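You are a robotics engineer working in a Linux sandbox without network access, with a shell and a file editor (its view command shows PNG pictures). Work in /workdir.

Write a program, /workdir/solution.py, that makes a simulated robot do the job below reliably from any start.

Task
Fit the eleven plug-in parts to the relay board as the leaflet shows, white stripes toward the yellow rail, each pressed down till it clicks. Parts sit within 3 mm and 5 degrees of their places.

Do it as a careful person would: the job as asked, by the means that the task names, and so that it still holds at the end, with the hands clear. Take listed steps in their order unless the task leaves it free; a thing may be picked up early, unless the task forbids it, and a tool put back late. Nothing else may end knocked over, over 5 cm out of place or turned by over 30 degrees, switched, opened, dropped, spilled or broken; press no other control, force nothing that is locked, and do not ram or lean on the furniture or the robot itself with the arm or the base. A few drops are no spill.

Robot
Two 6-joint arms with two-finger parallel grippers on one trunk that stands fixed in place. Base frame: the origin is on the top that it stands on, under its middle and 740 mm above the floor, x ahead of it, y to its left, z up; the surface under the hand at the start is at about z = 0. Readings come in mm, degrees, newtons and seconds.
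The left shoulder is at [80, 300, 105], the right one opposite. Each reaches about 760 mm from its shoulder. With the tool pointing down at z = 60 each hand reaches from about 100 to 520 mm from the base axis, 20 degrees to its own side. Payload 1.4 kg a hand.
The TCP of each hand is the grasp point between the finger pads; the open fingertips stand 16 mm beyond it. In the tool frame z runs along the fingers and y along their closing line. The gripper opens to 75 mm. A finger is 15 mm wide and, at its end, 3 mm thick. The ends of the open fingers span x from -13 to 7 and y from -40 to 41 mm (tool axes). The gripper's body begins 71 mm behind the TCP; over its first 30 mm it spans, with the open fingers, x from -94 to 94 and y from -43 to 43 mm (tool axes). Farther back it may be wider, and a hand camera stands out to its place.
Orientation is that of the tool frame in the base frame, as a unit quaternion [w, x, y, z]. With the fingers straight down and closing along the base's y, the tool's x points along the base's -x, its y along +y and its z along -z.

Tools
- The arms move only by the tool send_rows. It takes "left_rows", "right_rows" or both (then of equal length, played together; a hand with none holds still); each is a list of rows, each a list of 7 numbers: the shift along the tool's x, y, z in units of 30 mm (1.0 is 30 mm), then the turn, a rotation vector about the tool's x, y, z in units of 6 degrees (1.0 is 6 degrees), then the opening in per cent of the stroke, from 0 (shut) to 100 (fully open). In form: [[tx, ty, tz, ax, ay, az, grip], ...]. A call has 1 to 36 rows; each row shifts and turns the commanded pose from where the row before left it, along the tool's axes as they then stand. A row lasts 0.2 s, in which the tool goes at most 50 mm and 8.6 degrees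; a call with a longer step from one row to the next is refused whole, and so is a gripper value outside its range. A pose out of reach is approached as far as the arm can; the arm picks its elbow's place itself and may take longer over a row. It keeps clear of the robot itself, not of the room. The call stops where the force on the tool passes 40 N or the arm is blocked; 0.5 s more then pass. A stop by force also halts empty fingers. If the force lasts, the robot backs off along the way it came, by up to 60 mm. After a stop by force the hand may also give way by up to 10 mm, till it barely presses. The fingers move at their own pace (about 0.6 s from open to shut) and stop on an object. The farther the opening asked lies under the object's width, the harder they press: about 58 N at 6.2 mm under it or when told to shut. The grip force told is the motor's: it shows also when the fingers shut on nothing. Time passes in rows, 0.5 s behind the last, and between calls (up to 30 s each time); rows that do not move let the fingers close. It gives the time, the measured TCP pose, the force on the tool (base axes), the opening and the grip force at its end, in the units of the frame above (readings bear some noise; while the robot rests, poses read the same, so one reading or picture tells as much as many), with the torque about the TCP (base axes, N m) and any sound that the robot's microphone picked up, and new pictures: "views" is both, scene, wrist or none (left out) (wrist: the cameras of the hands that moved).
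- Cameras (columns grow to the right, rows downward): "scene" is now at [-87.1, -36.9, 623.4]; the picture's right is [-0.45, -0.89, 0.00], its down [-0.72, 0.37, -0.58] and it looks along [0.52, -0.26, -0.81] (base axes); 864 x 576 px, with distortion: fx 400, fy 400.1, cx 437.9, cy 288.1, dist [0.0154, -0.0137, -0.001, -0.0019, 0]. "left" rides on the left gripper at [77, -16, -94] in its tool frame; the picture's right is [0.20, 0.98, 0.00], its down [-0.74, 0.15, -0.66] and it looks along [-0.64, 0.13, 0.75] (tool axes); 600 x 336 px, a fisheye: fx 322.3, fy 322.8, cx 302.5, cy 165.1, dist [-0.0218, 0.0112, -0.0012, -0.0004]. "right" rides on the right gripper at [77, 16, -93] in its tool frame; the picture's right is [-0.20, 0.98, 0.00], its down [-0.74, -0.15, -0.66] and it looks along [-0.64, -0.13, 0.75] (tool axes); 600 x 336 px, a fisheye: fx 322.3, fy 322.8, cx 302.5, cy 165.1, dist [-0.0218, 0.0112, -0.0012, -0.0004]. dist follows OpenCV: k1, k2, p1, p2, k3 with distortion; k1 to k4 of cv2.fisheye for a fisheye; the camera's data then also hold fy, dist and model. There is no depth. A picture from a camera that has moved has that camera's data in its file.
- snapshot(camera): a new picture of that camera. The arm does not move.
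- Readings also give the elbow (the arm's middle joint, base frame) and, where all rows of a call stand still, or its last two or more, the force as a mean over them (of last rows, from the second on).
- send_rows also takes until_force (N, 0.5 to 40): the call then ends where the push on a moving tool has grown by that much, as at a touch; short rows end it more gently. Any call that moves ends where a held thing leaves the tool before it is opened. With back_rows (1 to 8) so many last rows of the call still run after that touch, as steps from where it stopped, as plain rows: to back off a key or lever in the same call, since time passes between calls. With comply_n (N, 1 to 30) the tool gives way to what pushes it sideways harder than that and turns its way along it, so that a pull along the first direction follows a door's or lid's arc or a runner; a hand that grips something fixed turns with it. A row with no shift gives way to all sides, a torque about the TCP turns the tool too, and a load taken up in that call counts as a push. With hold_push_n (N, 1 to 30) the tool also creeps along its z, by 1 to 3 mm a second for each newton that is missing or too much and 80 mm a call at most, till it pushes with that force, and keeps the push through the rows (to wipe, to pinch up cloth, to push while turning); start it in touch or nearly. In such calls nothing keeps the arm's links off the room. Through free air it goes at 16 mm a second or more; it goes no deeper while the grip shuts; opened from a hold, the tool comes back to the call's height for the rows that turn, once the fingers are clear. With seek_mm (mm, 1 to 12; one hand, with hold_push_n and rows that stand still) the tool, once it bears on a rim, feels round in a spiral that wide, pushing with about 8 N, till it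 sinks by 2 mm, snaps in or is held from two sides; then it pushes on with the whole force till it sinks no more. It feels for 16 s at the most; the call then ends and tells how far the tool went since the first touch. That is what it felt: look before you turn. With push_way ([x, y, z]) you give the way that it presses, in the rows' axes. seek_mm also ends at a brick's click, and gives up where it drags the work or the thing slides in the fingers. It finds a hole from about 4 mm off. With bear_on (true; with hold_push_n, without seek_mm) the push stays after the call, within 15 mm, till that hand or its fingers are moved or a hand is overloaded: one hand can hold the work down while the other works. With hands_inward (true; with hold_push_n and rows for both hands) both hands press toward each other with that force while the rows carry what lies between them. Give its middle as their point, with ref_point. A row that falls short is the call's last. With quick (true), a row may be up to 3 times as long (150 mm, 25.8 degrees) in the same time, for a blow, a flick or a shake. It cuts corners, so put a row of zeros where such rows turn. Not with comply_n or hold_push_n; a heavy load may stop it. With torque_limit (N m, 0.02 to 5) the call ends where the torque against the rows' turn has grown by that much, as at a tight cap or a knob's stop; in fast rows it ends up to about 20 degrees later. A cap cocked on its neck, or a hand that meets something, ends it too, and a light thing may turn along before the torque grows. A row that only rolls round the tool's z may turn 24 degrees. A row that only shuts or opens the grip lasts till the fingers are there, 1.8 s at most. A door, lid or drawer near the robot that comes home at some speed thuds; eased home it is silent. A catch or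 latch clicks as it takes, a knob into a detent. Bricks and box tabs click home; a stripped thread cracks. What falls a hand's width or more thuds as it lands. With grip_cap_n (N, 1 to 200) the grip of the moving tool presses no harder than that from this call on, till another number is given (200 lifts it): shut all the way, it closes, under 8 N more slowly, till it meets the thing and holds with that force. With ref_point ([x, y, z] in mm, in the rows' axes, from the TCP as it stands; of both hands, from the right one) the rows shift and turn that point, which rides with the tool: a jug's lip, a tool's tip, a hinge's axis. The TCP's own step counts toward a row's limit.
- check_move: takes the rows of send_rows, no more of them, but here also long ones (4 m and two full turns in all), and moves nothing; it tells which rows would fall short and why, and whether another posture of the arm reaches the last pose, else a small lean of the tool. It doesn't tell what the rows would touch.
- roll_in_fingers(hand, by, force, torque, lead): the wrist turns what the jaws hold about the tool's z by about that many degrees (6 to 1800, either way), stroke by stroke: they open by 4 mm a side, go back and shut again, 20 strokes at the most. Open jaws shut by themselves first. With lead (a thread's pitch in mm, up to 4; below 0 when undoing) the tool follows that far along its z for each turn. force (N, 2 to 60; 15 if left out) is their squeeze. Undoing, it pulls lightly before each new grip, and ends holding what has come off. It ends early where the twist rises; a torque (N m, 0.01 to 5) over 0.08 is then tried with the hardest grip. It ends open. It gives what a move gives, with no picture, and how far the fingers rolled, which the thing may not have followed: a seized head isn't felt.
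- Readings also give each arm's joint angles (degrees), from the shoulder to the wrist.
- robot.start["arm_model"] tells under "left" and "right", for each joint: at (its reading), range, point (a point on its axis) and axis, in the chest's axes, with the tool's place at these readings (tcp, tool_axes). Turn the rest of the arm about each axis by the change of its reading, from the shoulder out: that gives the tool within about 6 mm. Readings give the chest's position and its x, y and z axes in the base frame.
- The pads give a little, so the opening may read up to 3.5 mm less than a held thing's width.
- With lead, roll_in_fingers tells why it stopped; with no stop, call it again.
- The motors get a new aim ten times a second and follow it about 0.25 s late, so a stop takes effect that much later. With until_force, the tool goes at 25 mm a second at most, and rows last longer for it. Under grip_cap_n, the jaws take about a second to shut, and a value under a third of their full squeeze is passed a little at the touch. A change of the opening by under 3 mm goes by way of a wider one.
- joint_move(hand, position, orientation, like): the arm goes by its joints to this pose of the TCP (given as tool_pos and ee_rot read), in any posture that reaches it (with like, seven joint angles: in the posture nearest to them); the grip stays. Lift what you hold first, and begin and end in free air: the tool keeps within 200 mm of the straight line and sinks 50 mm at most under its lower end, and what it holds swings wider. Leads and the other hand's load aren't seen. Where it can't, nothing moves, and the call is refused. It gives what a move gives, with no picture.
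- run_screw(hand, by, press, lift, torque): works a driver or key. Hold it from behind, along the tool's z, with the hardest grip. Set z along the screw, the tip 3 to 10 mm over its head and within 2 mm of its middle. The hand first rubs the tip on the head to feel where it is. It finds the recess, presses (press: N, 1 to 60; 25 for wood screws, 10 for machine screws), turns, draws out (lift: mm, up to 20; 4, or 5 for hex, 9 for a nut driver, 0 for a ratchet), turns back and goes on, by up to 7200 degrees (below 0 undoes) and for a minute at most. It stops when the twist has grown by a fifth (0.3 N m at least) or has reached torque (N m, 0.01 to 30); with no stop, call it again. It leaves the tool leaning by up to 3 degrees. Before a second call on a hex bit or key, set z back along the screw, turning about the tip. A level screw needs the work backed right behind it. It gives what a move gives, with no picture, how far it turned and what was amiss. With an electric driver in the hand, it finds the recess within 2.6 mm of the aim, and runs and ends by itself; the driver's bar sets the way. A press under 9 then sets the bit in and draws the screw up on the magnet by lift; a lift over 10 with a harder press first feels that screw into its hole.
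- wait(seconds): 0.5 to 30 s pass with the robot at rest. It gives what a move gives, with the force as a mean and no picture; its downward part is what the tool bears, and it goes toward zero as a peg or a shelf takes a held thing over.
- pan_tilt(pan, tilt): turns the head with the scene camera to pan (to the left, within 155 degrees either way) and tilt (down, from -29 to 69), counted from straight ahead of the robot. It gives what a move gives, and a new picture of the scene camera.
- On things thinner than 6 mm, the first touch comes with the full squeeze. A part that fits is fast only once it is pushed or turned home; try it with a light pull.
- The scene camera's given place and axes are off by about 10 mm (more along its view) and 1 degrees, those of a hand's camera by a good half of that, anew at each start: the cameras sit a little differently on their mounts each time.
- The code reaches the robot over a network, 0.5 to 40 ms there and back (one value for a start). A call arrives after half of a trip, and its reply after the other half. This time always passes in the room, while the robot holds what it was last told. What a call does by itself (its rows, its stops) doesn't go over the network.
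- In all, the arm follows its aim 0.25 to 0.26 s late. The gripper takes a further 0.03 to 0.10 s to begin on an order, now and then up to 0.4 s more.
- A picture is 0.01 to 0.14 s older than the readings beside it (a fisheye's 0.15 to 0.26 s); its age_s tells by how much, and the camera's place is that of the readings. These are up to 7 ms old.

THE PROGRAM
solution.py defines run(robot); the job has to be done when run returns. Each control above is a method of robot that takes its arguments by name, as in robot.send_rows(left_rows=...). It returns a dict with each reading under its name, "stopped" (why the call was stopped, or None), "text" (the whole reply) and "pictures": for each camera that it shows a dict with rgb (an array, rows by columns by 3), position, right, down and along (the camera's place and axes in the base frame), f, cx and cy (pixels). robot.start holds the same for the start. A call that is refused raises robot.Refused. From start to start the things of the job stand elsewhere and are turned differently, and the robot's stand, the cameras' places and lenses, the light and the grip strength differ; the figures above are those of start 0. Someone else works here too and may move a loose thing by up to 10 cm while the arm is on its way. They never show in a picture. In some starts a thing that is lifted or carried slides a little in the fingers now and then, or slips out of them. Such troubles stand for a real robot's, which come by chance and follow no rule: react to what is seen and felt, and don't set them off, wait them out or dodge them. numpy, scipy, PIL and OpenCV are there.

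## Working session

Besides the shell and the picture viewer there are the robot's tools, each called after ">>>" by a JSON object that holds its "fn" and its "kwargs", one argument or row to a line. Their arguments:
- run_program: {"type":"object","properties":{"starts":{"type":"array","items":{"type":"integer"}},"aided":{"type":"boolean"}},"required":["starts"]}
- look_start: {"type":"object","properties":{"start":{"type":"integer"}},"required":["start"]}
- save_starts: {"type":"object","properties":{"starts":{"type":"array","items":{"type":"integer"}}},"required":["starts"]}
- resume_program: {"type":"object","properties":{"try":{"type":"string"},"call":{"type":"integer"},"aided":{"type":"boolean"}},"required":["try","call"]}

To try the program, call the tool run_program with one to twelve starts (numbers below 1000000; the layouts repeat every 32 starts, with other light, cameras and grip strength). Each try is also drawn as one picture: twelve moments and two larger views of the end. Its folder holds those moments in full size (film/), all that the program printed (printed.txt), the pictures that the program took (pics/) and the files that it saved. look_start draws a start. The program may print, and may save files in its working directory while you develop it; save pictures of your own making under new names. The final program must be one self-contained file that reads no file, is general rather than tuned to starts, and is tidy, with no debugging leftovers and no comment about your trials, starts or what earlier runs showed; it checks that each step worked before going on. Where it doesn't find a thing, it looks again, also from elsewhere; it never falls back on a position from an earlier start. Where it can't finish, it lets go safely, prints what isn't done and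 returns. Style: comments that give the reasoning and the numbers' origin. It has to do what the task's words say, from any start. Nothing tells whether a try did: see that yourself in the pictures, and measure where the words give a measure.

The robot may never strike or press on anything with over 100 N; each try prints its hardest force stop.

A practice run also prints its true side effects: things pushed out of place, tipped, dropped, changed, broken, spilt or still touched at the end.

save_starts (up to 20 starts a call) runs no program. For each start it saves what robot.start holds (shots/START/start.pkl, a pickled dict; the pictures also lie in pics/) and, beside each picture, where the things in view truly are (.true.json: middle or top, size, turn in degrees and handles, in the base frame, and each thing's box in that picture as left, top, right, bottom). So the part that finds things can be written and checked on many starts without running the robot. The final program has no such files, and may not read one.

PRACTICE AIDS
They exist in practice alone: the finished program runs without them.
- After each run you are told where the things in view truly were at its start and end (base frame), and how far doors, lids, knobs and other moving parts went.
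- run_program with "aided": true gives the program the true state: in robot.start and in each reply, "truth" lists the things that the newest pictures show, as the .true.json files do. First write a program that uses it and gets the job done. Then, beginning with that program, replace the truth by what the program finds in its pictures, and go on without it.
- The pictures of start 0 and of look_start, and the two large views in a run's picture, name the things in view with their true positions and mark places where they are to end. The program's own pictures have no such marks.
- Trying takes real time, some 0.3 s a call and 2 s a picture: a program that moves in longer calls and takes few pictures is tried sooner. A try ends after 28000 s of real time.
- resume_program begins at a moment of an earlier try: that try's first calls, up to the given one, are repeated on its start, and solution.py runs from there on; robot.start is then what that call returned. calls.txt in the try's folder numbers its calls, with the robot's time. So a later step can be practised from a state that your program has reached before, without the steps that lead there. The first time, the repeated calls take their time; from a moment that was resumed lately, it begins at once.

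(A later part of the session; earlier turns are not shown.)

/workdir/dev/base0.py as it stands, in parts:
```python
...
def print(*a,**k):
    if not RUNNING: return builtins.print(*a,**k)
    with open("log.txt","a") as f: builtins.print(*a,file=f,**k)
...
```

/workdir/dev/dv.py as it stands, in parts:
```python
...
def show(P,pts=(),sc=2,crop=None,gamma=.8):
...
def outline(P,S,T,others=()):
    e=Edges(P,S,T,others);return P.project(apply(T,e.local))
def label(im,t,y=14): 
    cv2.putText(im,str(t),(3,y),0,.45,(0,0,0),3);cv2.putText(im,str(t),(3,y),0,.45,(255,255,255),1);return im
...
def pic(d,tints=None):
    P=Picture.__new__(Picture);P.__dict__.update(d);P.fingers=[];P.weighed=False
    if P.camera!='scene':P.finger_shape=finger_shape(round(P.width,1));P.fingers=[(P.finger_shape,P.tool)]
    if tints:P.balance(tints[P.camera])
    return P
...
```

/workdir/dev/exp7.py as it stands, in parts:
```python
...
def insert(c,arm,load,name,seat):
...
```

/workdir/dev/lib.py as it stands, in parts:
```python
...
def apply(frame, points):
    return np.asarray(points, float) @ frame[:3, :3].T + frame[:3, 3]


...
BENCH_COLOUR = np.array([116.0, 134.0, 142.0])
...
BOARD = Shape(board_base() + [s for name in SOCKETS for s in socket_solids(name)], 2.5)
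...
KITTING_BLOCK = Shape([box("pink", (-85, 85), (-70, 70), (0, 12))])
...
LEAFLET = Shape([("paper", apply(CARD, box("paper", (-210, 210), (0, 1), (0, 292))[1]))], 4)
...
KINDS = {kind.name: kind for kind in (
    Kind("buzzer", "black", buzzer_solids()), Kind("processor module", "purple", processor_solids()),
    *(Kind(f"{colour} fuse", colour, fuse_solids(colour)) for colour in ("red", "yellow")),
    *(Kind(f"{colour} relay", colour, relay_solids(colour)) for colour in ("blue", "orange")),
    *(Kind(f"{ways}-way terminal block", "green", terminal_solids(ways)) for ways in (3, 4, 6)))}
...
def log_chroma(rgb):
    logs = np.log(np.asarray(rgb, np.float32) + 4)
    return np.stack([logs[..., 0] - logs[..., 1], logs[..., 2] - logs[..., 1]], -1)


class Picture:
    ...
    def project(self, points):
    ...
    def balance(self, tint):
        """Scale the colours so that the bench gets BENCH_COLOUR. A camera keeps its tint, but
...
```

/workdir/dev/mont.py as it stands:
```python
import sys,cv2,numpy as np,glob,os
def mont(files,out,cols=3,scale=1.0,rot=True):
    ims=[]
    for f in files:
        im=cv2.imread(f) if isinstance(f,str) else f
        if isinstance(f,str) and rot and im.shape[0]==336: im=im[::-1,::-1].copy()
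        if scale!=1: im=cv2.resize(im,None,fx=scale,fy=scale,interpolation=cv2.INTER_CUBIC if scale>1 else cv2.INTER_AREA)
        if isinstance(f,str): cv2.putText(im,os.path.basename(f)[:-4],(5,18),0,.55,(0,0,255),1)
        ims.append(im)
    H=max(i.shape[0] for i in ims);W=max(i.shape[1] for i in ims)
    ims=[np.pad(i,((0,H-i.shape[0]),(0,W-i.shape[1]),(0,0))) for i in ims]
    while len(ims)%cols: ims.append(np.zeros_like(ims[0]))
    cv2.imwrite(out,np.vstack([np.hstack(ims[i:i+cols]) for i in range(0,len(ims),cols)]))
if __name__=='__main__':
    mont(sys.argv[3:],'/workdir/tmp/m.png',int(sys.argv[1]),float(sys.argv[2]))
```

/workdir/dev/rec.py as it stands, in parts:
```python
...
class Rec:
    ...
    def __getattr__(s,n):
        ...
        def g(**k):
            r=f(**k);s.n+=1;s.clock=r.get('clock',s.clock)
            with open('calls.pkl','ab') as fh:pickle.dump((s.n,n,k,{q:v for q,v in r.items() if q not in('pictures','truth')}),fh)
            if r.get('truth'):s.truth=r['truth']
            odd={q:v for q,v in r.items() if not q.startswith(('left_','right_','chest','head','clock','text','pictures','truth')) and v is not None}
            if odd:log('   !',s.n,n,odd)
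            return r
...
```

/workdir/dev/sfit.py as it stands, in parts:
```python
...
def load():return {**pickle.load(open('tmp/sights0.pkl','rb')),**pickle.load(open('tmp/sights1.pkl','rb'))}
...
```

```bash
cd /workdir; cut -c1-260 runs/011_start17/log.txt | grep -v guess; echo; grep -v guess runs/011_start0/log.txt | grep -v '^spots\|^board' | cut -c1-200 | head -120
```

```text
   ! 1 send_rows {"left joints allow a turn about the tool's z of": [120.0, -120.0]}
   ! 2 send_rows {"right joints allow a turn about the tool's z of": [120.0, -120.0]}
spots [('yellow', array([ 410.1, -574.5,   12. ])), ('orange', array([320.5, 218.4,  12. ])), ('blue', array([145.7, 128.6,  12. ])), ('red', array([213.9,  46.5,  12. ])), ('green', array([438.1, 195.3,  12. ])), ('blue', array([ 466.2, -317.1,   12. ])), ('g
   ! 6 send_rows {"right joints allow a turn about the tool's z of": [30.0, -210.0]}
   ! 7 snapshot {'taken': ''}
board 7 right 0.63 482 strain 0.0
   ! 8 send_rows {"right joints allow a turn about the tool's z of": [170.0, -70.0]}
   ! 9 snapshot {'taken': ''}
board 8 right 0.74 580 strain 4.2
   ! 10 send_rows {"right joints allow a turn about the tool's z of": [250.0, 0.0]}
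   ! 11 snapshot {'taken': ''}
board 9 right 0.77 624 strain 1.0
   ! 12 send_rows {"right joints allow a turn about the tool's z of": [0.0, -250.0]}
   ! 13 snapshot {'taken': ''}
board 10 right 0.71 667 strain 0.6
   ! 14 send_rows {"right joints allow a turn about the tool's z of": [200.0, -40.0]}
   ! 15 snapshot {'taken': ''}
board 11 right 0.71 513 strain 8.4
   ! 16 send_rows {"right joints allow a turn about the tool's z of": [20.0, -230.0]}
   ! 17 send_rows {"right joints allow a turn about the tool's z of": [20.0, -230.0]}
   ! 18 snapshot {'taken': ''}
board 12 right 0.67 611 strain 6.9
   ! 19 send_rows {"right joints allow a turn about the tool's z of": [120.0, -130.0]}
spots [('yellow', array([ 411.4, -583.4,   12. ])), ('orange', array([330.7, 216.7,  12. ])), ('blue', array([155.8, 128.4,  12. ])), ('red', array([224. ,  45.7,  12. ])), ('green', array([448.3, 192.7,  12. ])), ('blue', array([ 469.6, -329.5,   12. ])), ('b
== BZ1 22 cpu 7
   ! 23 send_rows {"right joints allow a turn about the tool's z of": [40.0, -200.0]}
   ! 24 snapshot {'taken': ''}
   ! 25 send_rows {"right joints allow a turn about the tool's z of": [80.0, -170.0]}
   ! 26 snapshot {'taken': ''}
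inspect 17 black [ 222.9 -180.8   12. ] -> buzzer [ 224.4 -176.5   15.6] yaw 110 tilt 1 | true plug-in b [220.0, -175.0, 16.0] 110.0 0
pick cost 1.9 [-3.5  1.2 21.6] [ 0.  0. -1.] 19.477214076536114
   ! 27 send_rows {"right joints allow a turn about the tool's z of": [230.0, -20.0]}
   ! 28 snapshot {'taken': ''}
  recheck 18 [-0.6  0.5 -0.2 -0.4 -0.1  0. ] buzzer [ 223.8 -176.    15.5] yaw 110 tilt 1 | true plug-in b [220.0, -175.0, 16.0] 110.0 0
   ! 29 send_rows {"right joints allow a turn about the tool's z of": [220.0, -20.0]}
   ! 30 send_rows {"right joints allow a turn about the tool's z of": [220.0, -30.0]}
  approach 30 short 0.0 [0.4 0.8 0.4] [-0.1  1.   0.6]
   ! 31 send_rows {"right joints allow a turn about the tool's z of": [220.0, -30.0]}
   ! 32 send_rows {"right joints allow a turn about the tool's z of": [220.0, -30.0]}
   ! 33 send_rows {"right joints allow a turn about the tool's z of": [220.0, -30.0]}
   ! 34 send_rows {"right joints allow a turn about the tool's z of": [220.0, -30.0]}
   ! 35 send_rows {"right joints allow a turn about the tool's z of": [220.0, -30.0]}
  picked 35 right width 19.1 of 19.5
   ! 36 snapshot {'taken': ''}
   ! 37 send_rows {"right joints allow a turn about the tool's z of": [220.0, -30.0]}
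  load 19 True [-0.9 -0.1  0.4  0.3 -0.5 -0.2]
   ! 38 send_rows {"right joints allow a turn about the tool's z of": [60.0, -190.0]}
   ! 39 snapshot {'taken': ''}
   ! 40 send_rows {"right joints allow a turn about the tool's z of": [60.0, -190.0]}
  load 20 True [ 0.3 -0.  -0.1 -0.1 -0.9 -0.2]
  local 20 0.60 224 [ 0.8 -0.   0.7 -0.1 -0.1 -0. ] buzzer [ 329.3 -297.3   81.3] yaw -89 tilt 1 | true plug-in b [322.0, -295.0, 83.0] -89.0 1
   ! 41 send_rows {"right joints allow a turn about the tool's z of": [60.0, -190.0]}
   ! 42 send_rows {"right joints allow a turn about the tool's z of": [60.0, -190.0]}
   ! 43 send_rows {"right joints allow a turn about the tool's z of": [60.0, -190.0]}
   ! 44 send_rows {"right joints allow a turn about the tool's z of": [60.0, -190.0]}
     hover 44 t103.4 [ 0.6  0.5 21.6  0.1  0.  -0. ] F [ 1.5 -0.7  0.5] w 18.6
   ! 45 snapshot {'taken': ''}
   ! 46 send_rows {"right joints allow a turn about the tool's z of": [60.0, -190.0]}
  load 21 True [ 0.1  0.  -0.1  0.2 -0.1 -0. ]
  local 21 0.59 224 [ 0.6  0.2  0.4 -0.2 -0.   0.1] buzzer [ 330.1 -298.7   62.5] yaw -90 tilt 1 | true plug-in b [323.0, -297.0, 64.0] -90.0 1
   ! 47 send_rows {"right joints allow a turn about the tool's z of": [60.0, -190.0]}
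   ! 48 send_rows {"right joints allow a turn about the tool's z of": [60.0, -190.0]}
   ! 49 send_rows {"right joints allow a turn about the tool's z of": [60.0, -190.0]}
   ! 50 send_rows {"right joints allow a turn about the tool's z of": [60.0, -190.0]}
     hover 50 t108.0 [-0.5  0.6 17.7  0.1 -0.   0. ] F [ 0.7 -0.4 -0.7] w 18.6
checkpoint 50 ['arm', 'load', 'name', 'target']
   ! 51 send_rows {"right joints allow a turn about the tool's z of": [60.0, -190.0]}
  approach 51 short 0.0 [ 0.1 -0.1  3.9] [ 0.2 -0.2  0.3]
     touch 51 t109.5 [ 0.1 -0.1  0.9 -0.2 -0.4 -0. ] F [ 0.2 -0.2  0.3] w 18.6
   ! 52 send_rows {"right joints allow a turn about the tool's z of": [60.0, -190.0], 'heard': 'snap'}
     push10 52 t111.1 [ 0.8 -0.1 -0.9 -0.1 -0.4  0.1] F [ 1.5 -1.5  8.3] w 18.6
   ! 53 send_rows {"right joints allow a turn about the tool's z of": [60.0, -190.0]}
     push20 53 t112.6 [ 0.7  0.3 -1.7 -0.  -0.9  0. ] F [ 2.2 -1.6 18.2] w 18.9
   ! 54 send_rows {"right joints allow a turn about the tool's z of": [60.0, -190.0]}
     push30 54 t114.1 [-1.   0.2 -3.6  0.3 -1.4 -0.3] F [ 0.4 -2.9 26.3] w 18.9
   ! 55 snapshot {'taken': ''}
   true {'name': 'plug-in buzzer', 'centre': [323.0, -298.0, 41.0], 'size': [21.0, 28.0, 31.0], 'yaw': -90.0, 'tilt': 0, 'foot_top_z': [26.0, 57.0]} seat [ 328.7 -299.3   40.2]
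   ! 56 send_rows {'stopped': 'stopped in row 1 (right hand): the force on the tool passed its limit at 40 N (the readings are from after the stop); the commanded pose is now the measured one', "right joints allow a turn about the tool's z of": [60.0, -190.0],
     open 56 t114.9 [-1.1  0.7 -2.9  0.5 -1.6 -0.3] F [-1.3 -0.2 -0.1] w 25.5
   ! 57 send_rows {"right joints allow a turn about the tool's z of": [60.0, -190.0], 'stops so far': '1, the hardest at 40 N'}
   ! 58 snapshot {'taken': ''}
   true {'name': 'plug-in buzzer', 'centre': [323.0, -298.0, 41.0], 'size': [21.0, 28.0, 31.0], 'yaw': -90.0, 'tilt': 0, 'foot_top_z': [26.0, 57.0]}
== U1 58 cpu 13
== F1 58 cpu 13
   ! 59 send_rows {"right joints allow a turn about the tool's z of": [30.0, -210.0], 'stops so far': '1, the hardest at 40 N'}
   ! 60 snapshot {'taken': ''}
   ! 61 send_rows {"right joints allow a turn about the tool's z of": [60.0, -180.0], 'stops so far': '1, the hardest at 40 N'}
   ! 62 snapshot {'taken': ''}
   ! 63 send_rows {"right joints allow a turn about the tool's z of": [150.0, -90.0], 'stops so far': '1, the hardest at 40 N'}
   ! 64 snapshot {'taken': ''}
inspect 26 red [224.5  32.   12. ] -> red fuse [223.5  42.    4.7] yaw -66 tilt 88 | true red fuse [223.0, 43.0, 5.0] -66.0 88
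pick cost 9.3 [-0.  -2.  14.2] [-0.  -1.  -0.3] 30.0
   ! 65 send_rows {"right joints allow a turn about the tool's z of": [70.0, -170.0], 'stops so far': '1, the hardest at 40 N'}
   ! 66 snapshot {'taken': ''}
  recheck 27 [ 1.8  0.5  0.6  0.3 -0.6  0. ] red fuse [225.3  42.5   5.2] yaw -66 tilt 89 | true red fuse [223.0, 43.0, 5.0] -66.0 88
   ! 67 send_rows {"right joints allow a turn about the tool's z of": [70.0, -170.0], 'stops so far': '1, the hardest at 40 N'}
   ! 68 send_rows {"right joints allow a turn about the tool's z of": [70.0, -170.0], 'stops so far': '1, the hardest at 40 N'}
  approach 68 short 0.0 [-1.2 -1.   0.1] [-0.5 -1.4 -0.3]
   ! 69 send_rows {"right joints allow a turn about the tool's z of": [70.0, -170.0], 'stops so far': '1, the hardest at 40 N'}
   ! 70 send_rows {"right joints allow a turn about the tool's z of": [70.0, -170.0], 'stops so far': '1, the hardest at 40 N'}
   ! 71 send_rows {"right joints allow a turn about the tool's z of": [70.0, -170.0], 'stops so far': '1, the hardest at 40 N'}
   ! 72 send_rows {"right joints allow a turn about the tool's z of": [70.0, -170.0], 'stops so far': '1, the hardest at 40 N'}
   ! 73 send_rows {"right joints allow a turn about the tool's z of": [70.0, -170.0], 'stops so far': '1, the hardest at 40 N'}
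   ! 74 send_rows {"right joints allow a turn about the tool's z of": [70.0, -170.0], 'stops so far': '1, the hardest at 40 N'}
  picked 74 right width 28.0 of 30.0
   ! 75 snapshot {'taken': ''}
   ! 76 send_rows {"right joints allow a turn about the tool's z of": [70.0, -170.0], 'stops so far': '1, the hardest at 40 N'}
  load 28 True [ 0.4  0.2 -0.7 -0.   0.7  0.3]
Traceback (most recent call last):
  File "solution.py", line 2309, in run
    is_seat,frame=next(plan.destinations(arm,load,G.seating[i]))
                  ~~~~^^^^^^^^^^^^^^^^^^^^^^^^^^^^^^^^^^^^^^^^^^
StopIteration


   ! 1 send_rows {"left joints allow a turn about the tool's z of": [120.0, -120.0]}
   ! 2 send_rows {"right joints allow a turn about the tool's z of": [120.0, -120.0]}
   ! 6 send_rows {"right joints allow a turn about the tool's z of": [40.0, -210.0]}
   ! 7 snapshot {'taken': ''}
   ! 8 send_rows {"right joints allow a turn about the tool's z of": [170.0, -70.0]}
   ! 9 snapshot {'taken': ''}
   ! 10 send_rows {"right joints allow a turn about the tool's z of": [100.0, 0.0]}
   ! 11 snapshot {'taken': ''}
   ! 12 send_rows {"right joints allow a turn about the tool's z of": [10.0, -240.0]}
   ! 13 send_rows {"right joints allow a turn about the tool's z of": [10.0, -250.0]}
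   ! 14 snapshot {'taken': ''}
   ! 15 send_rows {"right joints allow a turn about the tool's z of": [170.0, -70.0]}
   ! 16 snapshot {'taken': ''}
   ! 17 send_rows {"right joints allow a turn about the tool's z of": [20.0, -60.0]}
   ! 18 snapshot {'taken': ''}
   ! 19 send_rows {"right joints allow a turn about the tool's z of": [120.0, -120.0]}
== BZ1 22 cpu 7
   ! 23 send_rows {"right joints allow a turn about the tool's z of": [30.0, -60.0]}
   ! 24 snapshot {'taken': ''}
   ! 25 send_rows {"right joints allow a turn about the tool's z of": [80.0, -160.0]}
   ! 26 snapshot {'taken': ''}
inspect 17 black [ 460.1 -195.4   12. ] -> buzzer [ 461.9 -195.4   14.7] yaw 47 tilt 1 | true plug-in b [463.0, -197.0, 16.0] 47.0 0
pick cost 1.9 [-4.   3.2 21.6] [ 0.  0. -1.] 19.477214076536114
   ! 27 send_rows {"right joints allow a turn about the tool's z of": [150.0, -80.0]}
   ! 28 snapshot {'taken': ''}
  recheck 18 [ 0.5  0.7 -1.9  1.2  1.7  0.5] buzzer [ 462.4 -194.8   12.8] yaw 48 tilt 1 | true plug-in b [463.0, -197.0, 16.0] 47.0 0
   ! 29 send_rows {"right joints allow a turn about the tool's z of": [150.0, -80.0]}
   ! 30 send_rows {"right joints allow a turn about the tool's z of": [150.0, -80.0]}
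  approach 30 short 0.0 [ 0.3 -0.1  0.2] [-0.3  0.6  0.6]
   ! 31 send_rows {"right joints allow a turn about the tool's z of": [150.0, -80.0]}
   ! 32 send_rows {"right joints allow a turn about the tool's z of": [150.0, -80.0]}
  picked 32 right width 18.6 of 19.5
   ! 33 snapshot {'taken': ''}
   ! 34 send_rows {"right joints allow a turn about the tool's z of": [150.0, -80.0]}
  load 19 True [-0.4 -0.  -0.7  0.3  0.3 -0.2]
   ! 35 send_rows {"right joints allow a turn about the tool's z of": [50.0, -190.0]}
   ! 36 snapshot {'taken': ''}
   ! 37 send_rows {"right joints allow a turn about the tool's z of": [50.0, -190.0]}
  load 20 True [ 0.3  0.  -0.3 -0.3 -0.4  0.1]
  local 20 0.54 221 [ 0.5 -0.5  0.5 -0.  -0.  -0.2] buzzer [ 323.8 -394.4   78.9] yaw -89 tilt 0 | true plug-in b [324.0, -395.0, 79.0] -90.0 2
   ! 38 send_rows {"right joints allow a turn about the tool's z of": [50.0, -190.0]}
   ! 39 send_rows {"right joints allow a turn about the tool's z of": [50.0, -190.0]}
   ! 40 send_rows {"right joints allow a turn about the tool's z of": [50.0, -190.0]}
   ! 41 send_rows {"right joints allow a turn about the tool's z of": [50.0, -190.0]}
     hover 41 t93.3 [ 0.2  0.6 23.7 -0.1  0.1  0.1] F [-1.5  0.  -1. ] w 18.6
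   ! 42 snapshot {'taken': ''}
   ! 43 send_rows {"right joints allow a turn about the tool's z of": [50.0, -190.0]}
  load 21 True [-0.  -0.2  0.  -0.1 -0.1 -0.2]
  local 21 0.52 209 [ 0.1 -0.2  0.3  0.   0.  -0.1] buzzer [ 322.6 -396.6   64.5] yaw -90 tilt 0 | true plug-in b [323.0, -397.0, 65.0] -91.0 1
   ! 44 send_rows {"right joints allow a turn about the tool's z of": [50.0, -190.0]}
   ! 45 send_rows {"right joints allow a turn about the tool's z of": [50.0, -190.0]}
   ! 46 send_rows {"right joints allow a turn about the tool's z of": [50.0, -190.0]}
   ! 47 send_rows {"right joints allow a turn about the tool's z of": [50.0, -190.0]}
     hover 47 t98.0 [-0.1 -0.1 16.9  0.2  0.1 -0. ] F [ 0.6 -0.4  0.4] w 18.6
checkpoint 47 ['arm', 'load', 'name', 'target']
   ! 48 send_rows {"right joints allow a turn about the tool's z of": [50.0, -190.0]}
  approach 48 short 0.0 [ 0.2 -0.8  4. ] [ 0.6 -0.7  1.5]
     touch 48 t99.6 [ 0.2 -0.8  1.  -0.3 -0.6  0.1] F [ 0.6 -0.7  1.5] w 18.6
   ! 49 send_rows {"right joints allow a turn about the tool's z of": [50.0, -190.0], 'heard': 'snap'}
     push10 49 t101.1 [ 0.3 -0.8 -0.5 -0.3 -0.7  0.2] F [ 1.6 -0.9  7.9] w 18.6
   ! 50 send_rows {"right joints allow a turn about the tool's z of": [50.0, -190.0]}
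     push20 50 t102.7 [ 0.1 -0.3 -0.9 -0.5 -1.4  0.4] F [ 1.6 -1.5 17.5] w 18.6
   ! 51 send_rows {"right joints allow a turn about the tool's z of": [50.0, -190.0]}
     push30 51 t104.2 [-1.1  0.8 -2.6 -0.4 -2.   0.4] F [-1.4 -3.  25.9] w 18.7
   ! 52 snapshot {'taken': ''}
   true {'name': 'plug-in buzzer', 'centre': [323.0, -398.0, 41.0], 'size': [21.0, 28.0, 31.0], 'yaw': -91.0, 'tilt': 0, 'foot_top_z': [26.0, 57.0]} seat [ 322.1 -396.6   40.4]
   ! 53 send_rows {"right joints allow a turn about the tool's z of": [50.0, -190.0]}
     open 53 t106.1 [-0.2 -0.4  0.1 -0.4 -2.4  0.3] F [-0.3  0.4  0. ] w 27.7
   ! 54 send_rows {"right joints allow a turn about the tool's z of": [50.0, -190.0]}
   ! 55 snapshot {'taken': ''}
   true {'name': 'plug-in buzzer', 'centre': [323.0, -398.0, 41.0], 'size': [21.0, 28.0, 31.0], 'yaw': -91.0, 'tilt': 0, 'foot_top_z': [26.0, 57.0]}
== U1 55 cpu 12
   ! 56 send_rows {"right joints allow a turn about the tool's z of": [10.0, -40.0]}
   ! 57 snapshot {'taken': ''}
   ! 58 send_rows {"right joints allow a turn about the tool's z of": [0.0, -20.0]}
   ! 59 snapshot {'taken': ''}
inspect 25 purple [ 456.9 -688.9   12. ] -> processor module [ 465.  -697.1   13. ] yaw -38 tilt 1 | true processor [465.0, -698.0, 13.0] -38.0 0
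pick cost 2.9 [ 2.  0. 19.] [ 0.4  0.  -0.9] 24.4
   ! 60 send_rows {"right joints allow a turn about the tool's z of": [130.0, -110.0]}
   ! 61 snapshot {'taken': ''}
  recheck 26 [ 0.4  0.4  0.3 -0.5  0.4  0. ] processor module [ 465.4 -696.8   13.3] yaw -38 tilt 1 | true processor [465.0, -698.0, 13.0] -38.0 0
   ! 62 send_rows {"right joints allow a turn about the tool's z of": [130.0, -110.0]}
   ! 63 send_rows {"right joints allow a turn about the tool's z of": [130.0, -110.0]}
  approach 63 short 0.0 [ 0.7 -1.   9.1] [-0.7  0.2  1. ]
   ! 64 send_rows {"right joints allow a turn about the tool's z of": [130.0, -110.0]}
   ! 65 send_rows {"right joints allow a turn about the tool's z of": [130.0, -110.0]}
   ! 66 send_rows {"right joints allow a turn about the tool's z of": [130.0, -110.0]}
   ! 67 send_rows {"right joints allow a turn about the tool's z of": [130.0, -110.0]}
   ! 68 send_rows {"right joints allow a turn about the tool's z of": [130.0, -110.0]}
   ! 69 send_rows {"right joints allow a turn about the tool's z of": [130.0, -110.0]}
  picked 69 right width 23.6 of 24.4
   ! 70 snapshot {'taken': ''}
   ! 71 send_rows {"right joints allow a turn about the tool's z of": [130.0, -110.0]}
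  load 27 True [ 0.8  0.4 -0.1  0.3 -0.5  0.1]
   ! 72 send_rows {"right joints allow a turn about the tool's z of": [20.0, -220.0]}
   ! 73 snapshot {'taken': ''}
   ! 74 send_rows {"right joints allow a turn about the tool's z of": [20.0, -220.0]}
  load 28 True [ 0.6  0.1 -0.7 -0.1 -0.8 -0.3]
  local 28 0.64 332 [ 1.  -0.4  1.   0.  -0.3 -0.1] processor module [ 326.9 -332.5   74.3] yaw -89 tilt 1 | true processor [327.0, -334.0, 72.0] -90.0 1
   ! 75 send_rows {"right joints allow a turn about the tool's z of": [20.0, -220.0]}
   ! 76 send_rows {"right joints allow a turn about the tool's z of": [20.0, -220.0]}
   ! 77 send_rows {"right joints allow a turn about the tool's z of": [30.0, -220.0]}
   ! 78 send_rows {"right joints allow a turn about the tool's z of": [30.0, -220.0]}
     hover 78 t144.7 [ 0.3 -0.7 22.8  0.  -0.1 -0.1] F [-1.1 -1.2 -1. ] w 23.6
   ! 79 snapshot {'taken': ''}
   ! 80 send_rows {"right joints allow a turn about the tool's z of": [30.0, -220.0]}
  load 29 True [ 0.3  0.1 -0.7  0.  -1.   0. ]
  local 29 0.58 308 [ 1.8 -0.6  1.5  0.  -0.4 -0.1] processor module [ 329.2 -335.4   62.5] yaw -90 tilt 1 | true processor [329.0, -337.0, 60.0] -90.0 2
   ! 81 send_rows {"right joints allow a turn about the tool's z of": [30.0, -220.0]}
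   ! 82 send_rows {"right joints allow a turn about the tool's z of": [30.0, -220.0]}
     hover 82 t147.6 [-0.1 -0.2 17.6  0.3  0.2  0.2] F [-0.7  1.   0.5] w 23.6
checkpoint 82 ['arm', 'load', 'name', 'target']
   ! 83 send_rows {'stopped': "stopped in row 4 (right hand): the force on the tool changed by as much as was asked; the commanded pose now lies on the row's line, as far along as the tool got", "righ
  approach 83 short 8.8 [-0.8  0.2  8.8] [ 0.3  0.3 -1.4]
     touch 83 t149.4 [-0.8  0.2  5.8  0.4 -0.1  0.2] F [ 0.3  0.3 -1.4] w 23.6
   ! 84 send_rows {"right joints allow a turn about the tool's z of": [30.0, -220.0]}
     push10 84 t150.9 [-0.9  0.2  5.1  0.4 -0.5  0.3] F [1.2 1.2 8.4] w 23.6
   ! 85 send_rows {"right joints allow a turn about the tool's z of": [30.0, -220.0]}
     push20 85 t152.5 [-1.2 -0.1  1.6  0.2 -1.   0.4] F [-0.7  2.5 16.5] w 23.6
   ! 86 send_rows {"right joints allow a turn about the tool's z of": [30.0, -220.0], 'heard': 'snap'}
```

```bash
cd /workdir; sed -i "s/'left_','right_','chest'/'left','right','taken','stops so','chest'/; s/if odd:log('   !',s.n,n,odd)/if odd:log('   !',s.n,{q:str(v)[15:95] if q=='stopped' else v for q,v in odd.items()})/" dev/rec.py
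sed -n '/== F1/,$p' runs/011_start0/log.txt | grep -v 'guess\|hover\|checkp\|approach.*short 0.0' | sed -E "s/\"right joints allow[^]]*\],? ?//; s/'taken': ''//; s/,? ?'stops so far': '[^']*'//; s/; the commanded.*//; s/'size': [^]]*\], //; s/'name': //" | grep -v '{}$' | cut -c1-170
```

```text
== F1 90 cpu 19
inspect 36 red [204.8 -26.2  12. ] -> red fuse [210.1 -24.2   4.7] yaw -118 tilt 88 | true red fuse [211.0, -27.0, 5.0] -118.0 88
pick cost 4.0 [ 0.  0. 21.] [-0.  -0.9 -0.5] 30.0
  recheck 37 [-0.4 -1.6  0.5  0.1  0.1 -0.2] red fuse [209.7 -25.8   5.2] yaw -118 tilt 88 | true red fuse [211.0, -27.0, 5.0] -118.0 88
  picked 109 right width 29.2 of 30.0
  load 38 True [ 1.3  0.1 -1.1  0.  -3.2  0.1]
  load 39 True [-0.2 -0.1  0.2 -0.2 -0.5 -0.1]
  local 39 0.59 258 [-2.  -0.1 -0.1 -0.1  0.3 -0.2] red fuse [ 327.6 -214.6   77.1] yaw 90 tilt 0 | true red fuse [328.0, -217.0, 76.0] 90.0 4
  load 40 True [-0.  -0.   0.1 -0.1 -0.3 -0. ]
  local 40 0.52 228 [-0.4  1.2  1.8  0.4 -0.1 -0.1] red fuse [ 326.  -214.2   60.2] yaw 90 tilt 0 | true red fuse [326.0, -216.0, 59.0] 90.0 4
   ! 125 send_rows {'stopped': "stopped in row 3 (right hand): the force on the tool changed by as much as was asked
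  approach 125 short 8.1 [ 1.6 -0.8  8. ] [-0.4 -1.1 -0.4]
     touch 125 t219.4 [ 1.6 -0.8  5.  -0.1 -0.6 -0.2] F [-0.4 -1.1 -0.4] w 29.2
     push10 126 t221.0 [ 1.6 -1.5  1.9 -0.2 -1.  -0.3] F [-8.6 -2.4 10.2] w 29.2
   ! 127 send_rows {'heard': 'snap'}
     push20 127 t222.5 [ 2.1 -1.7 -3.8 -0.3 -1.8 -0.2] F [-21.9  -3.9  20.2] w 29.2
   ! 128 send_rows {'stopped': 'stopped in row 2 (right hand): the force on the tool passed its limit at 50 N (the readings are from after the stop)
     push30 128 t223.4 [ 3.2 -1.6 -1.  -0.3 -3.1 -0.4] F [-3.2 -1.1  0.7] w 29.2
   true {'red fuse', 'centre': [330.0, -216.0, 40.0], 'yaw': 90.0, 'tilt': 8, 'foot_top_z': [25.0, 54.0]} seat [ 328.2 -214.5   38.8]
     open 130 t224.4 [ 4.3 -0.6 -0.2 -0.2 -3.  -0.3] F [-1.4  0.2 -0.1] w 38.1
   true {'red fuse', 'centre': [329.0, -216.0, 40.0], 'yaw': 90.0, 'tilt': 0, 'foot_top_z': [26.0, 54.0]}
== F2 132 cpu 29
inspect 44 yellow [ 383.8 -440.5   16. ] -> yellow fuse [ 386.6 -441.9    4.6] yaw 86 tilt 87 | true yellow fu [386.0, -443.0, 9.0] 86.0 88
no pick
== K1 136 cpu 35
inspect 49 blue [ 536.  -545.2   12. ] -> blue relay [ 538.8 -545.8   18.9] yaw -111 tilt 1 | true blue rela [538.0, -545.0, 19.0] -112.0 0
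pick cost 1.8 [ 0.  1. 30.] [ 0.   0.3 -0.9] 20.6
  recheck 50 [-0.6  1.4 -0.3  0.2  0.4 -0.3] blue relay [ 538.2 -544.4   18.6] yaw -111 tilt 1 | true blue rela [538.0, -545.0, 19.0] -112.0 0
  picked 156 right width 19.5 of 20.6
  load 51 True [ 0.8  0.4  0.7  0.9 -1.7 -0.2]
  load 52 True [-0.1 -0.1  0.1 -0.   0.3  0. ]
  local 52 0.74 442 [ 1.5  0.5 -0.8  0.  -0.1 -0.1] blue relay [ 377.5 -214.7   82.8] yaw -89 tilt 1 | true blue rela [377.0, -217.0, 83.0] -90.0 1
  load 53 True [ 0.1  0.  -0.1  0.   0.1  0.1]
  local 53 0.74 444 [ 1.6  0.1 -0.2  0.2 -0.2 -0.1] blue relay [ 381.5 -213.7   63.8] yaw -90 tilt 0 | true blue rela [381.0, -216.0, 64.0] -90.0 0
   ! 172 send_rows {'stopped': "stopped in row 4 (right hand): the force on the tool changed by as much as was asked
  approach 172 short 11.6 [-0.4 -0.9 11.6] [-1.   0.4 -0.6]
     touch 172 t292.6 [-0.4 -0.9  8.6 -0.1 -0.6  0.2] F [-1.   0.4 -0.6] w 19.5
     push10 173 t294.2 [-1.3 -0.2  4.9  0.2 -0.8  0.3] F [-0.7 -0.5  7.7] w 19.5
   ! 174 send_rows {'heard': 'snap'}
     push20 174 t295.7 [-1.5 -0.4 -0.5  0.3 -1.3  0.2] F [-1.3 -0.1 16.5] w 19.5
     push30 175 t297.3 [-1.8 -0.3 -2.3  0.7 -2.6  0.3] F [-5.5 -1.7 24.7] w 19.5
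   true {'blue relay', 'centre': [381.0, -216.0, 45.0], 'yaw': -90.0, 'tilt': 1, 'foot_top_z': [26.0, 64.0]} seat [ 380.6 -214.4   43.6]
     open 177 t298.6 [ -4.5  -2.  -34.3  -0.3  -0.2   0.3] F [-4.5  0.4  5.1] w 29.9
   true {'blue relay', 'centre': [381.0, -216.0, 45.0], 'yaw': -90.0, 'tilt': 0, 'foot_top_z': [26.0, 64.0]}
== K2 179 cpu 45
inspect 57 orange [ 466.9 -123.8   12. ] -> orange relay [ 473.6 -130.2   18.7] yaw -178 tilt 1 | true orange re [473.0, -132.0, 19.0] -178.0 0
pick cost 1.5 [-0.  -1.  27.8] [ 0.  0. -1.] 20.6
  recheck 58 [ 0.1  1.  -0.3 -0.1 -0.  -0.1] orange relay [ 473.8 -129.2   18.4] yaw -178 tilt 1 | true orange re [473.0, -132.0, 19.0] -178.0 0
  picked 193 right width 20.0 of 20.6
  load 59 True [-1.1  0.1 -0.2  0.7  0.1 -0.4]
  load 60 True [ 0.5  0.2 -0.5  0.3  0.3  0.3]
  local 60 0.74 450 [ 0.4 -0.3 -2.2  0.1  0.3 -0.1] orange relay [ 380.4 -265.1   86.8] yaw -90 tilt 0 | true orange re [380.0, -267.0, 88.0] -90.0 1
  load 61 True [ 0.6  0.1 -0.9 -0.1 -0.4  0.1]
  local 61 0.72 479 [ 0.7 -0.1 -0.7  0.2 -0.2 -0.2] orange relay [ 381.2 -264.7   63.6] yaw -90 tilt 0 | true orange re [382.0, -266.0, 63.0] -90.0 0
   ! 209 send_rows {'stopped': "stopped in row 4 (right hand): the force on the tool changed by as much as was asked
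  approach 209 short 12.6 [ 1.5 -0.2 12.5] [ 0.2 -0.3 -0.3]
     touch 209 t350.6 [ 1.5 -0.2  9.5  0.1 -0.5 -0.1] F [ 0.2 -0.3 -0.3] w 20.0
     push10 210 t352.1 [ 1.4 -0.2  8.5  0.2 -0.7 -0.1] F [ 2.9 -0.3  7.7] w 20.0
     push20 211 t353.7 [ 0.8 -0.3  7.5  0.2 -1.7 -0.1] F [ 1.7 -0.7 14.2] w 20.0
     push30 212 t355.2 [-0.1 -0.4  6.2  0.4 -3.1 -0.1] F [-1.   0.6 23.9] w 20.0
   true {'orange relay', 'centre': [383.0, -266.0, 52.0], 'yaw': -90.0, 'tilt': 3, 'foot_top_z': [32.0, 71.0]} seat [ 380.6 -264.4   43.8]
     open 214 t356.2 [ -0.6  -0.4 -28.5   0.1   0.   -0.1] F [1.8 1.5 6.3] w 29.0
   true {'orange relay', 'centre': [383.0, -266.0, 51.0], 'yaw': -90.0, 'tilt': 5, 'foot_top_z': [31.0, 72.0]}
== K3 216 cpu 55
== K4 216 cpu 55
== X1 216 cpu 55
inspect 65 green [ 330.4 -726.    12. ] -> 6-way terminal block [ 329.5 -725.2   14.8] yaw -167 tilt 1 | true six-way t [329.0, -723.0, 13.0] -167.0 0
inspect 67 green [ 343.1 -442.3   16. ] -> 3-way terminal block [ 344.6 -440.4   13.1] yaw -149 tilt 0 | true three-way [344.0, -440.0, 17.0] -149.0 0
pick cost 2.0 [-0.  -1.  15.4] [ 0.  0. -1.] 15.0
  recheck 68 [ 0.5 -1.4  0.3  0.  -0.   0.2] 3-way terminal block [ 345.2 -441.7   13.4] yaw -148 tilt 0 | true three-way [344.0, -440.0, 17.0] -149.0 0
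  picked 230 right width 14.3 of 15.0
  load 69 True [ 0.3 -0.4 -1.2 -0.5 -0.2 -0.1]
  load 70 False [ 0.8  0.1 -0.9  0.1  1.3  0.1]
setback the 3-way terminal block has slipped
== X2 236 cpu 62
pick cost 1.9 [-3.   0.  13.2] [-0.3  0.  -1. ] 14.2
  recheck 71 [ 1.3 -0.2  0.  -1.4 -1.   0.4] 6-way terminal block [ 330.9 -725.5   14.7] yaw -167 tilt 1 | true six-way t [329.0, -723.0, 13.0] -167.0 0
  picked 245 right width 13.7 of 14.2
  load 72 False [-1.3  0.3 -0.1 -0.3 -0.2  0. ]
setback the 6-way terminal block has slipped
== X3 248 cpu 64
```

View /workdir/runs/011_start0/film.png

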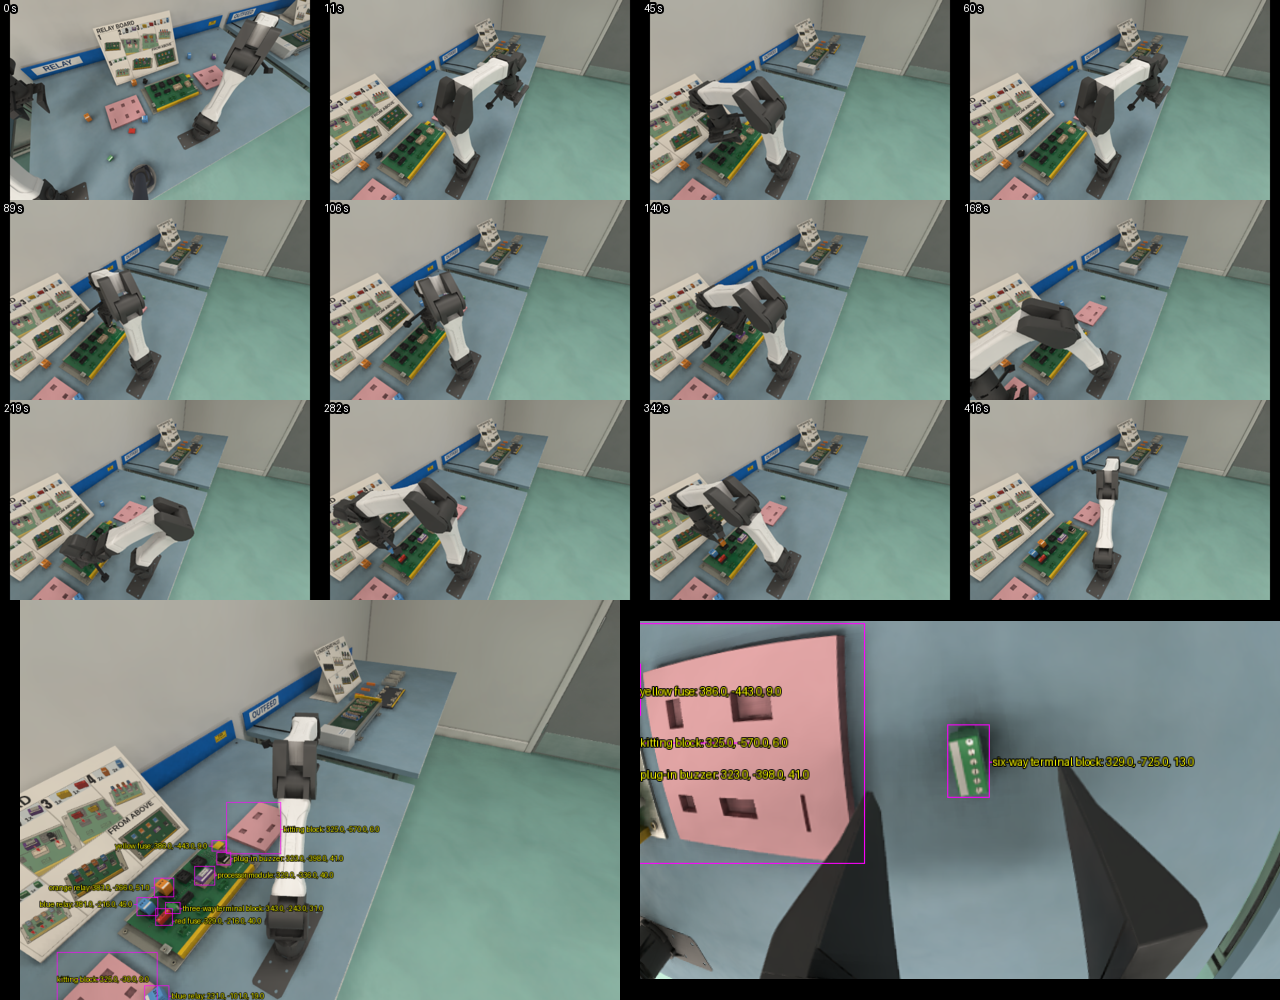

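```bash
cd /workdir; export OMP_NUM_THREADS=1 OPENBLAS_NUM_THREADS=1
cat >> dev/dv.py <<'E'
def stream(path):
    f=open(path,'rb')
    while True:
        try:yield pickle.load(f)
        except EOFError:return
def calls(run):return {c[0]:c[1:] for c in stream(f'/workdir/runs/{run}/calls.pkl')}
def notes(run):return list(stream(f'/workdir/runs/{run}/notes.pkl'))
def P_(run,no):
    d=pickle.load(open(f'/workdir/runs/{run}/p/{no}.pkl','rb'));P=pic(d);P.balance(d['tint'] if d['tint'] is not None else log_chroma(BENCH_COLOUR));return P
def shapeof(n):return {'kitting block':KITTING_BLOCK,'leaflet':LEAFLET,'board':BOARD}.get(n) or KINDS[n].shape
E
cat > /tmp/a.py <<'E'
import sys;sys.path.insert(0,'/workdir/dev')
from dv import *
C=calls('011_start0')
print(C[51][2]['text'][:1500])
for i in (48,49,50,51,53,54,172,173,174,175,177,178):
    n,k,r=C[i];print(i,{q:v for q,v in k.items() if 'rows' not in q},len(k['right_rows']),r['clock'],r['right_tool_pos'],r['right_ft_force'],r['right_moment'],r['right_width'],r['stopped'] and r['stopped'][-120:])
ims=[]
for no,p,tool,what,kn,T in notes('011_start0'):
    if what=='load' and no in(20,29,39,40,61,69,70,72):
        P=P_('011_start0',no);k=KINDS[kn];c=P.project(apply(T,k.shape.middle))
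        ims.append(label(show(P,[outline(P,k.shape,T)],2,(c,95)),no))
cv2.imwrite('tmp/m.png',np.vstack([np.hstack(ims[:4]),np.hstack(ims[4:])]))
E
python3 /tmp/a.py
```

```text
clock: 104.2
left_tool_pos: [324.7, 254.6, 212.2]
left_ee_rot: [0.342, 0.081, 0.936, -0.03]
left_ft_force: [0.4, 0.2, -0.5]
left_mean force: [0.3, -0.19, 0.38]
left_moment: [0.03, -0.01, 0.02]
left_width: 74.7
left_gripper_force: 0.1
left_joint angles: [9.7, -25.0, 0.0, 110.3, 54.7, 89.9, -0.1]
left_elbow: [-30.2, 313.2, 342.7]
right_tool_pos: [324.1, -393.1, 59.6]
right_ee_rot: [0.011, 0.698, 0.716, 0.011]
right_ft_force: [-1.4, -3.0, 25.9]
right_mean force: [-0.16, -2.31, 24.93]
right_moment: [-0.1, 0.71, 0.04]
right_width: 18.7
right_gripper_force: 58.2
right_joint angles: [-27.9, 6.3, 0.0, 113.0, 59.1, 89.1, 60.6]
right_elbow: [104.1, -323.1, 366.9]
right joints allow a turn about the tool's z of: [50.0, -190.0]
chest position: [-0.1, -0.2, 104.9]
chest axes: [[1.0, 0.0, 0.0003], [0.0, 1.0, -0.0003], [-0.0003, 0.0003, 1.0]]
head pan, tilt: [-65.3, 39.8]
48 {'until_force': 9.0} 3 99.6 [325.4, -394.6, 63.3] [0.6, -0.7, 1.5] [-0.05, 0.03, -0.03] 18.6 None
49 {'hold_push_n': 10, 'push_way': [-0.0004939151619223182, -0.003418071628793108, 0.9999940363992944]} 5 101.1 [325.5, -394.6, 61.8] [1.6, -0.9, 7.9] [-0.25, 0.03, 0.0] 18.6 None
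50 {'hold_push_n': 20, 'push_way': [-0.0004939151619223182, -0.003418071628793108, 0.9999940363992944]} 5 102.7 [325.4, -394.0, 61.3] [1.6, -1.5, 17.5] [-0.22, 0.57, 0.06] 18.6 None
51 {'hold_push_n': 30, 'push_way': [-0.0004939151619223182, -0.003418071628793108, 0.9999940363992944]} 5 104.2 [324.1, -393.1, 59.6] [-1.4, -3.0, 25.9] [-0.1, 0.71, 0.04] 18.7 None
53 {} 1 106.1 [325.0, -394.4, 62.3] [-0.3, 0.4, 0.0] [-0.01, 0.02, 0.04] 27.7 None
54 {} 4 107.4 [322.8, -393.4, 63.2] [-1.9, 0.5, -0.3] [0.04, -0.02, 0.0] 27.7 None
172 {'until_force': 9.0} 4 292.6 [378.8, -217.1, 84.1] [-1.0, 0.4, -0.6] [-0.04, -0.03, 0.0] 19.5 on the tool changed by as much as was asked; the commanded pose now lies on the row's line, as far along as the tool got
173 {'hold_push_n': 10, 'push_way': [0.33624247062345397, -0.014485920821089342, 0.941664037248424]} 5 294.2 [377.9, -216.3, 80.4] [-0.7, -0.5, 7.7] [-0.02, 0.12, -0.05] 19.5 None
174 {'hold_push_n': 20, 'push_way': [0.33624247062345397, -0.014485920821089342, 0.941664037248424]} 5 295.7 [377.8, -216.7, 74.9] [-1.3, -0.1, 16.5] [-0.13, 0.37, -0.07] 19.5 None
175 {'hold_push_n': 30, 'push_way': [0.33624247062345397, -0.014485920821089342, 0.941664037248424]} 5 297.3 [377.4, -216.1, 73.1] [-5.5, -1.7, 24.7] [-0.16, 0.49, -0.03] 19.5 None
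177 {} 1 298.6 [374.8, -217.9, 40.5] [-4.5, 0.4, 5.1] [-0.38, 0.02, -0.09] 29.9 None
178 {} 4 300.0 [378.1, -217.3, 70.6] [2.4, 1.3, -0.2] [0.0, 0.03, 0.02] 28.6 None
```

```bash
cd /workdir; ls -la tmp/m.png; ls runs | tail -3
```

```text
-rw-r--r-- 1 agent agent 1324399 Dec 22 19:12 tmp/m.png
010_start9
011_start0
011_start17
```

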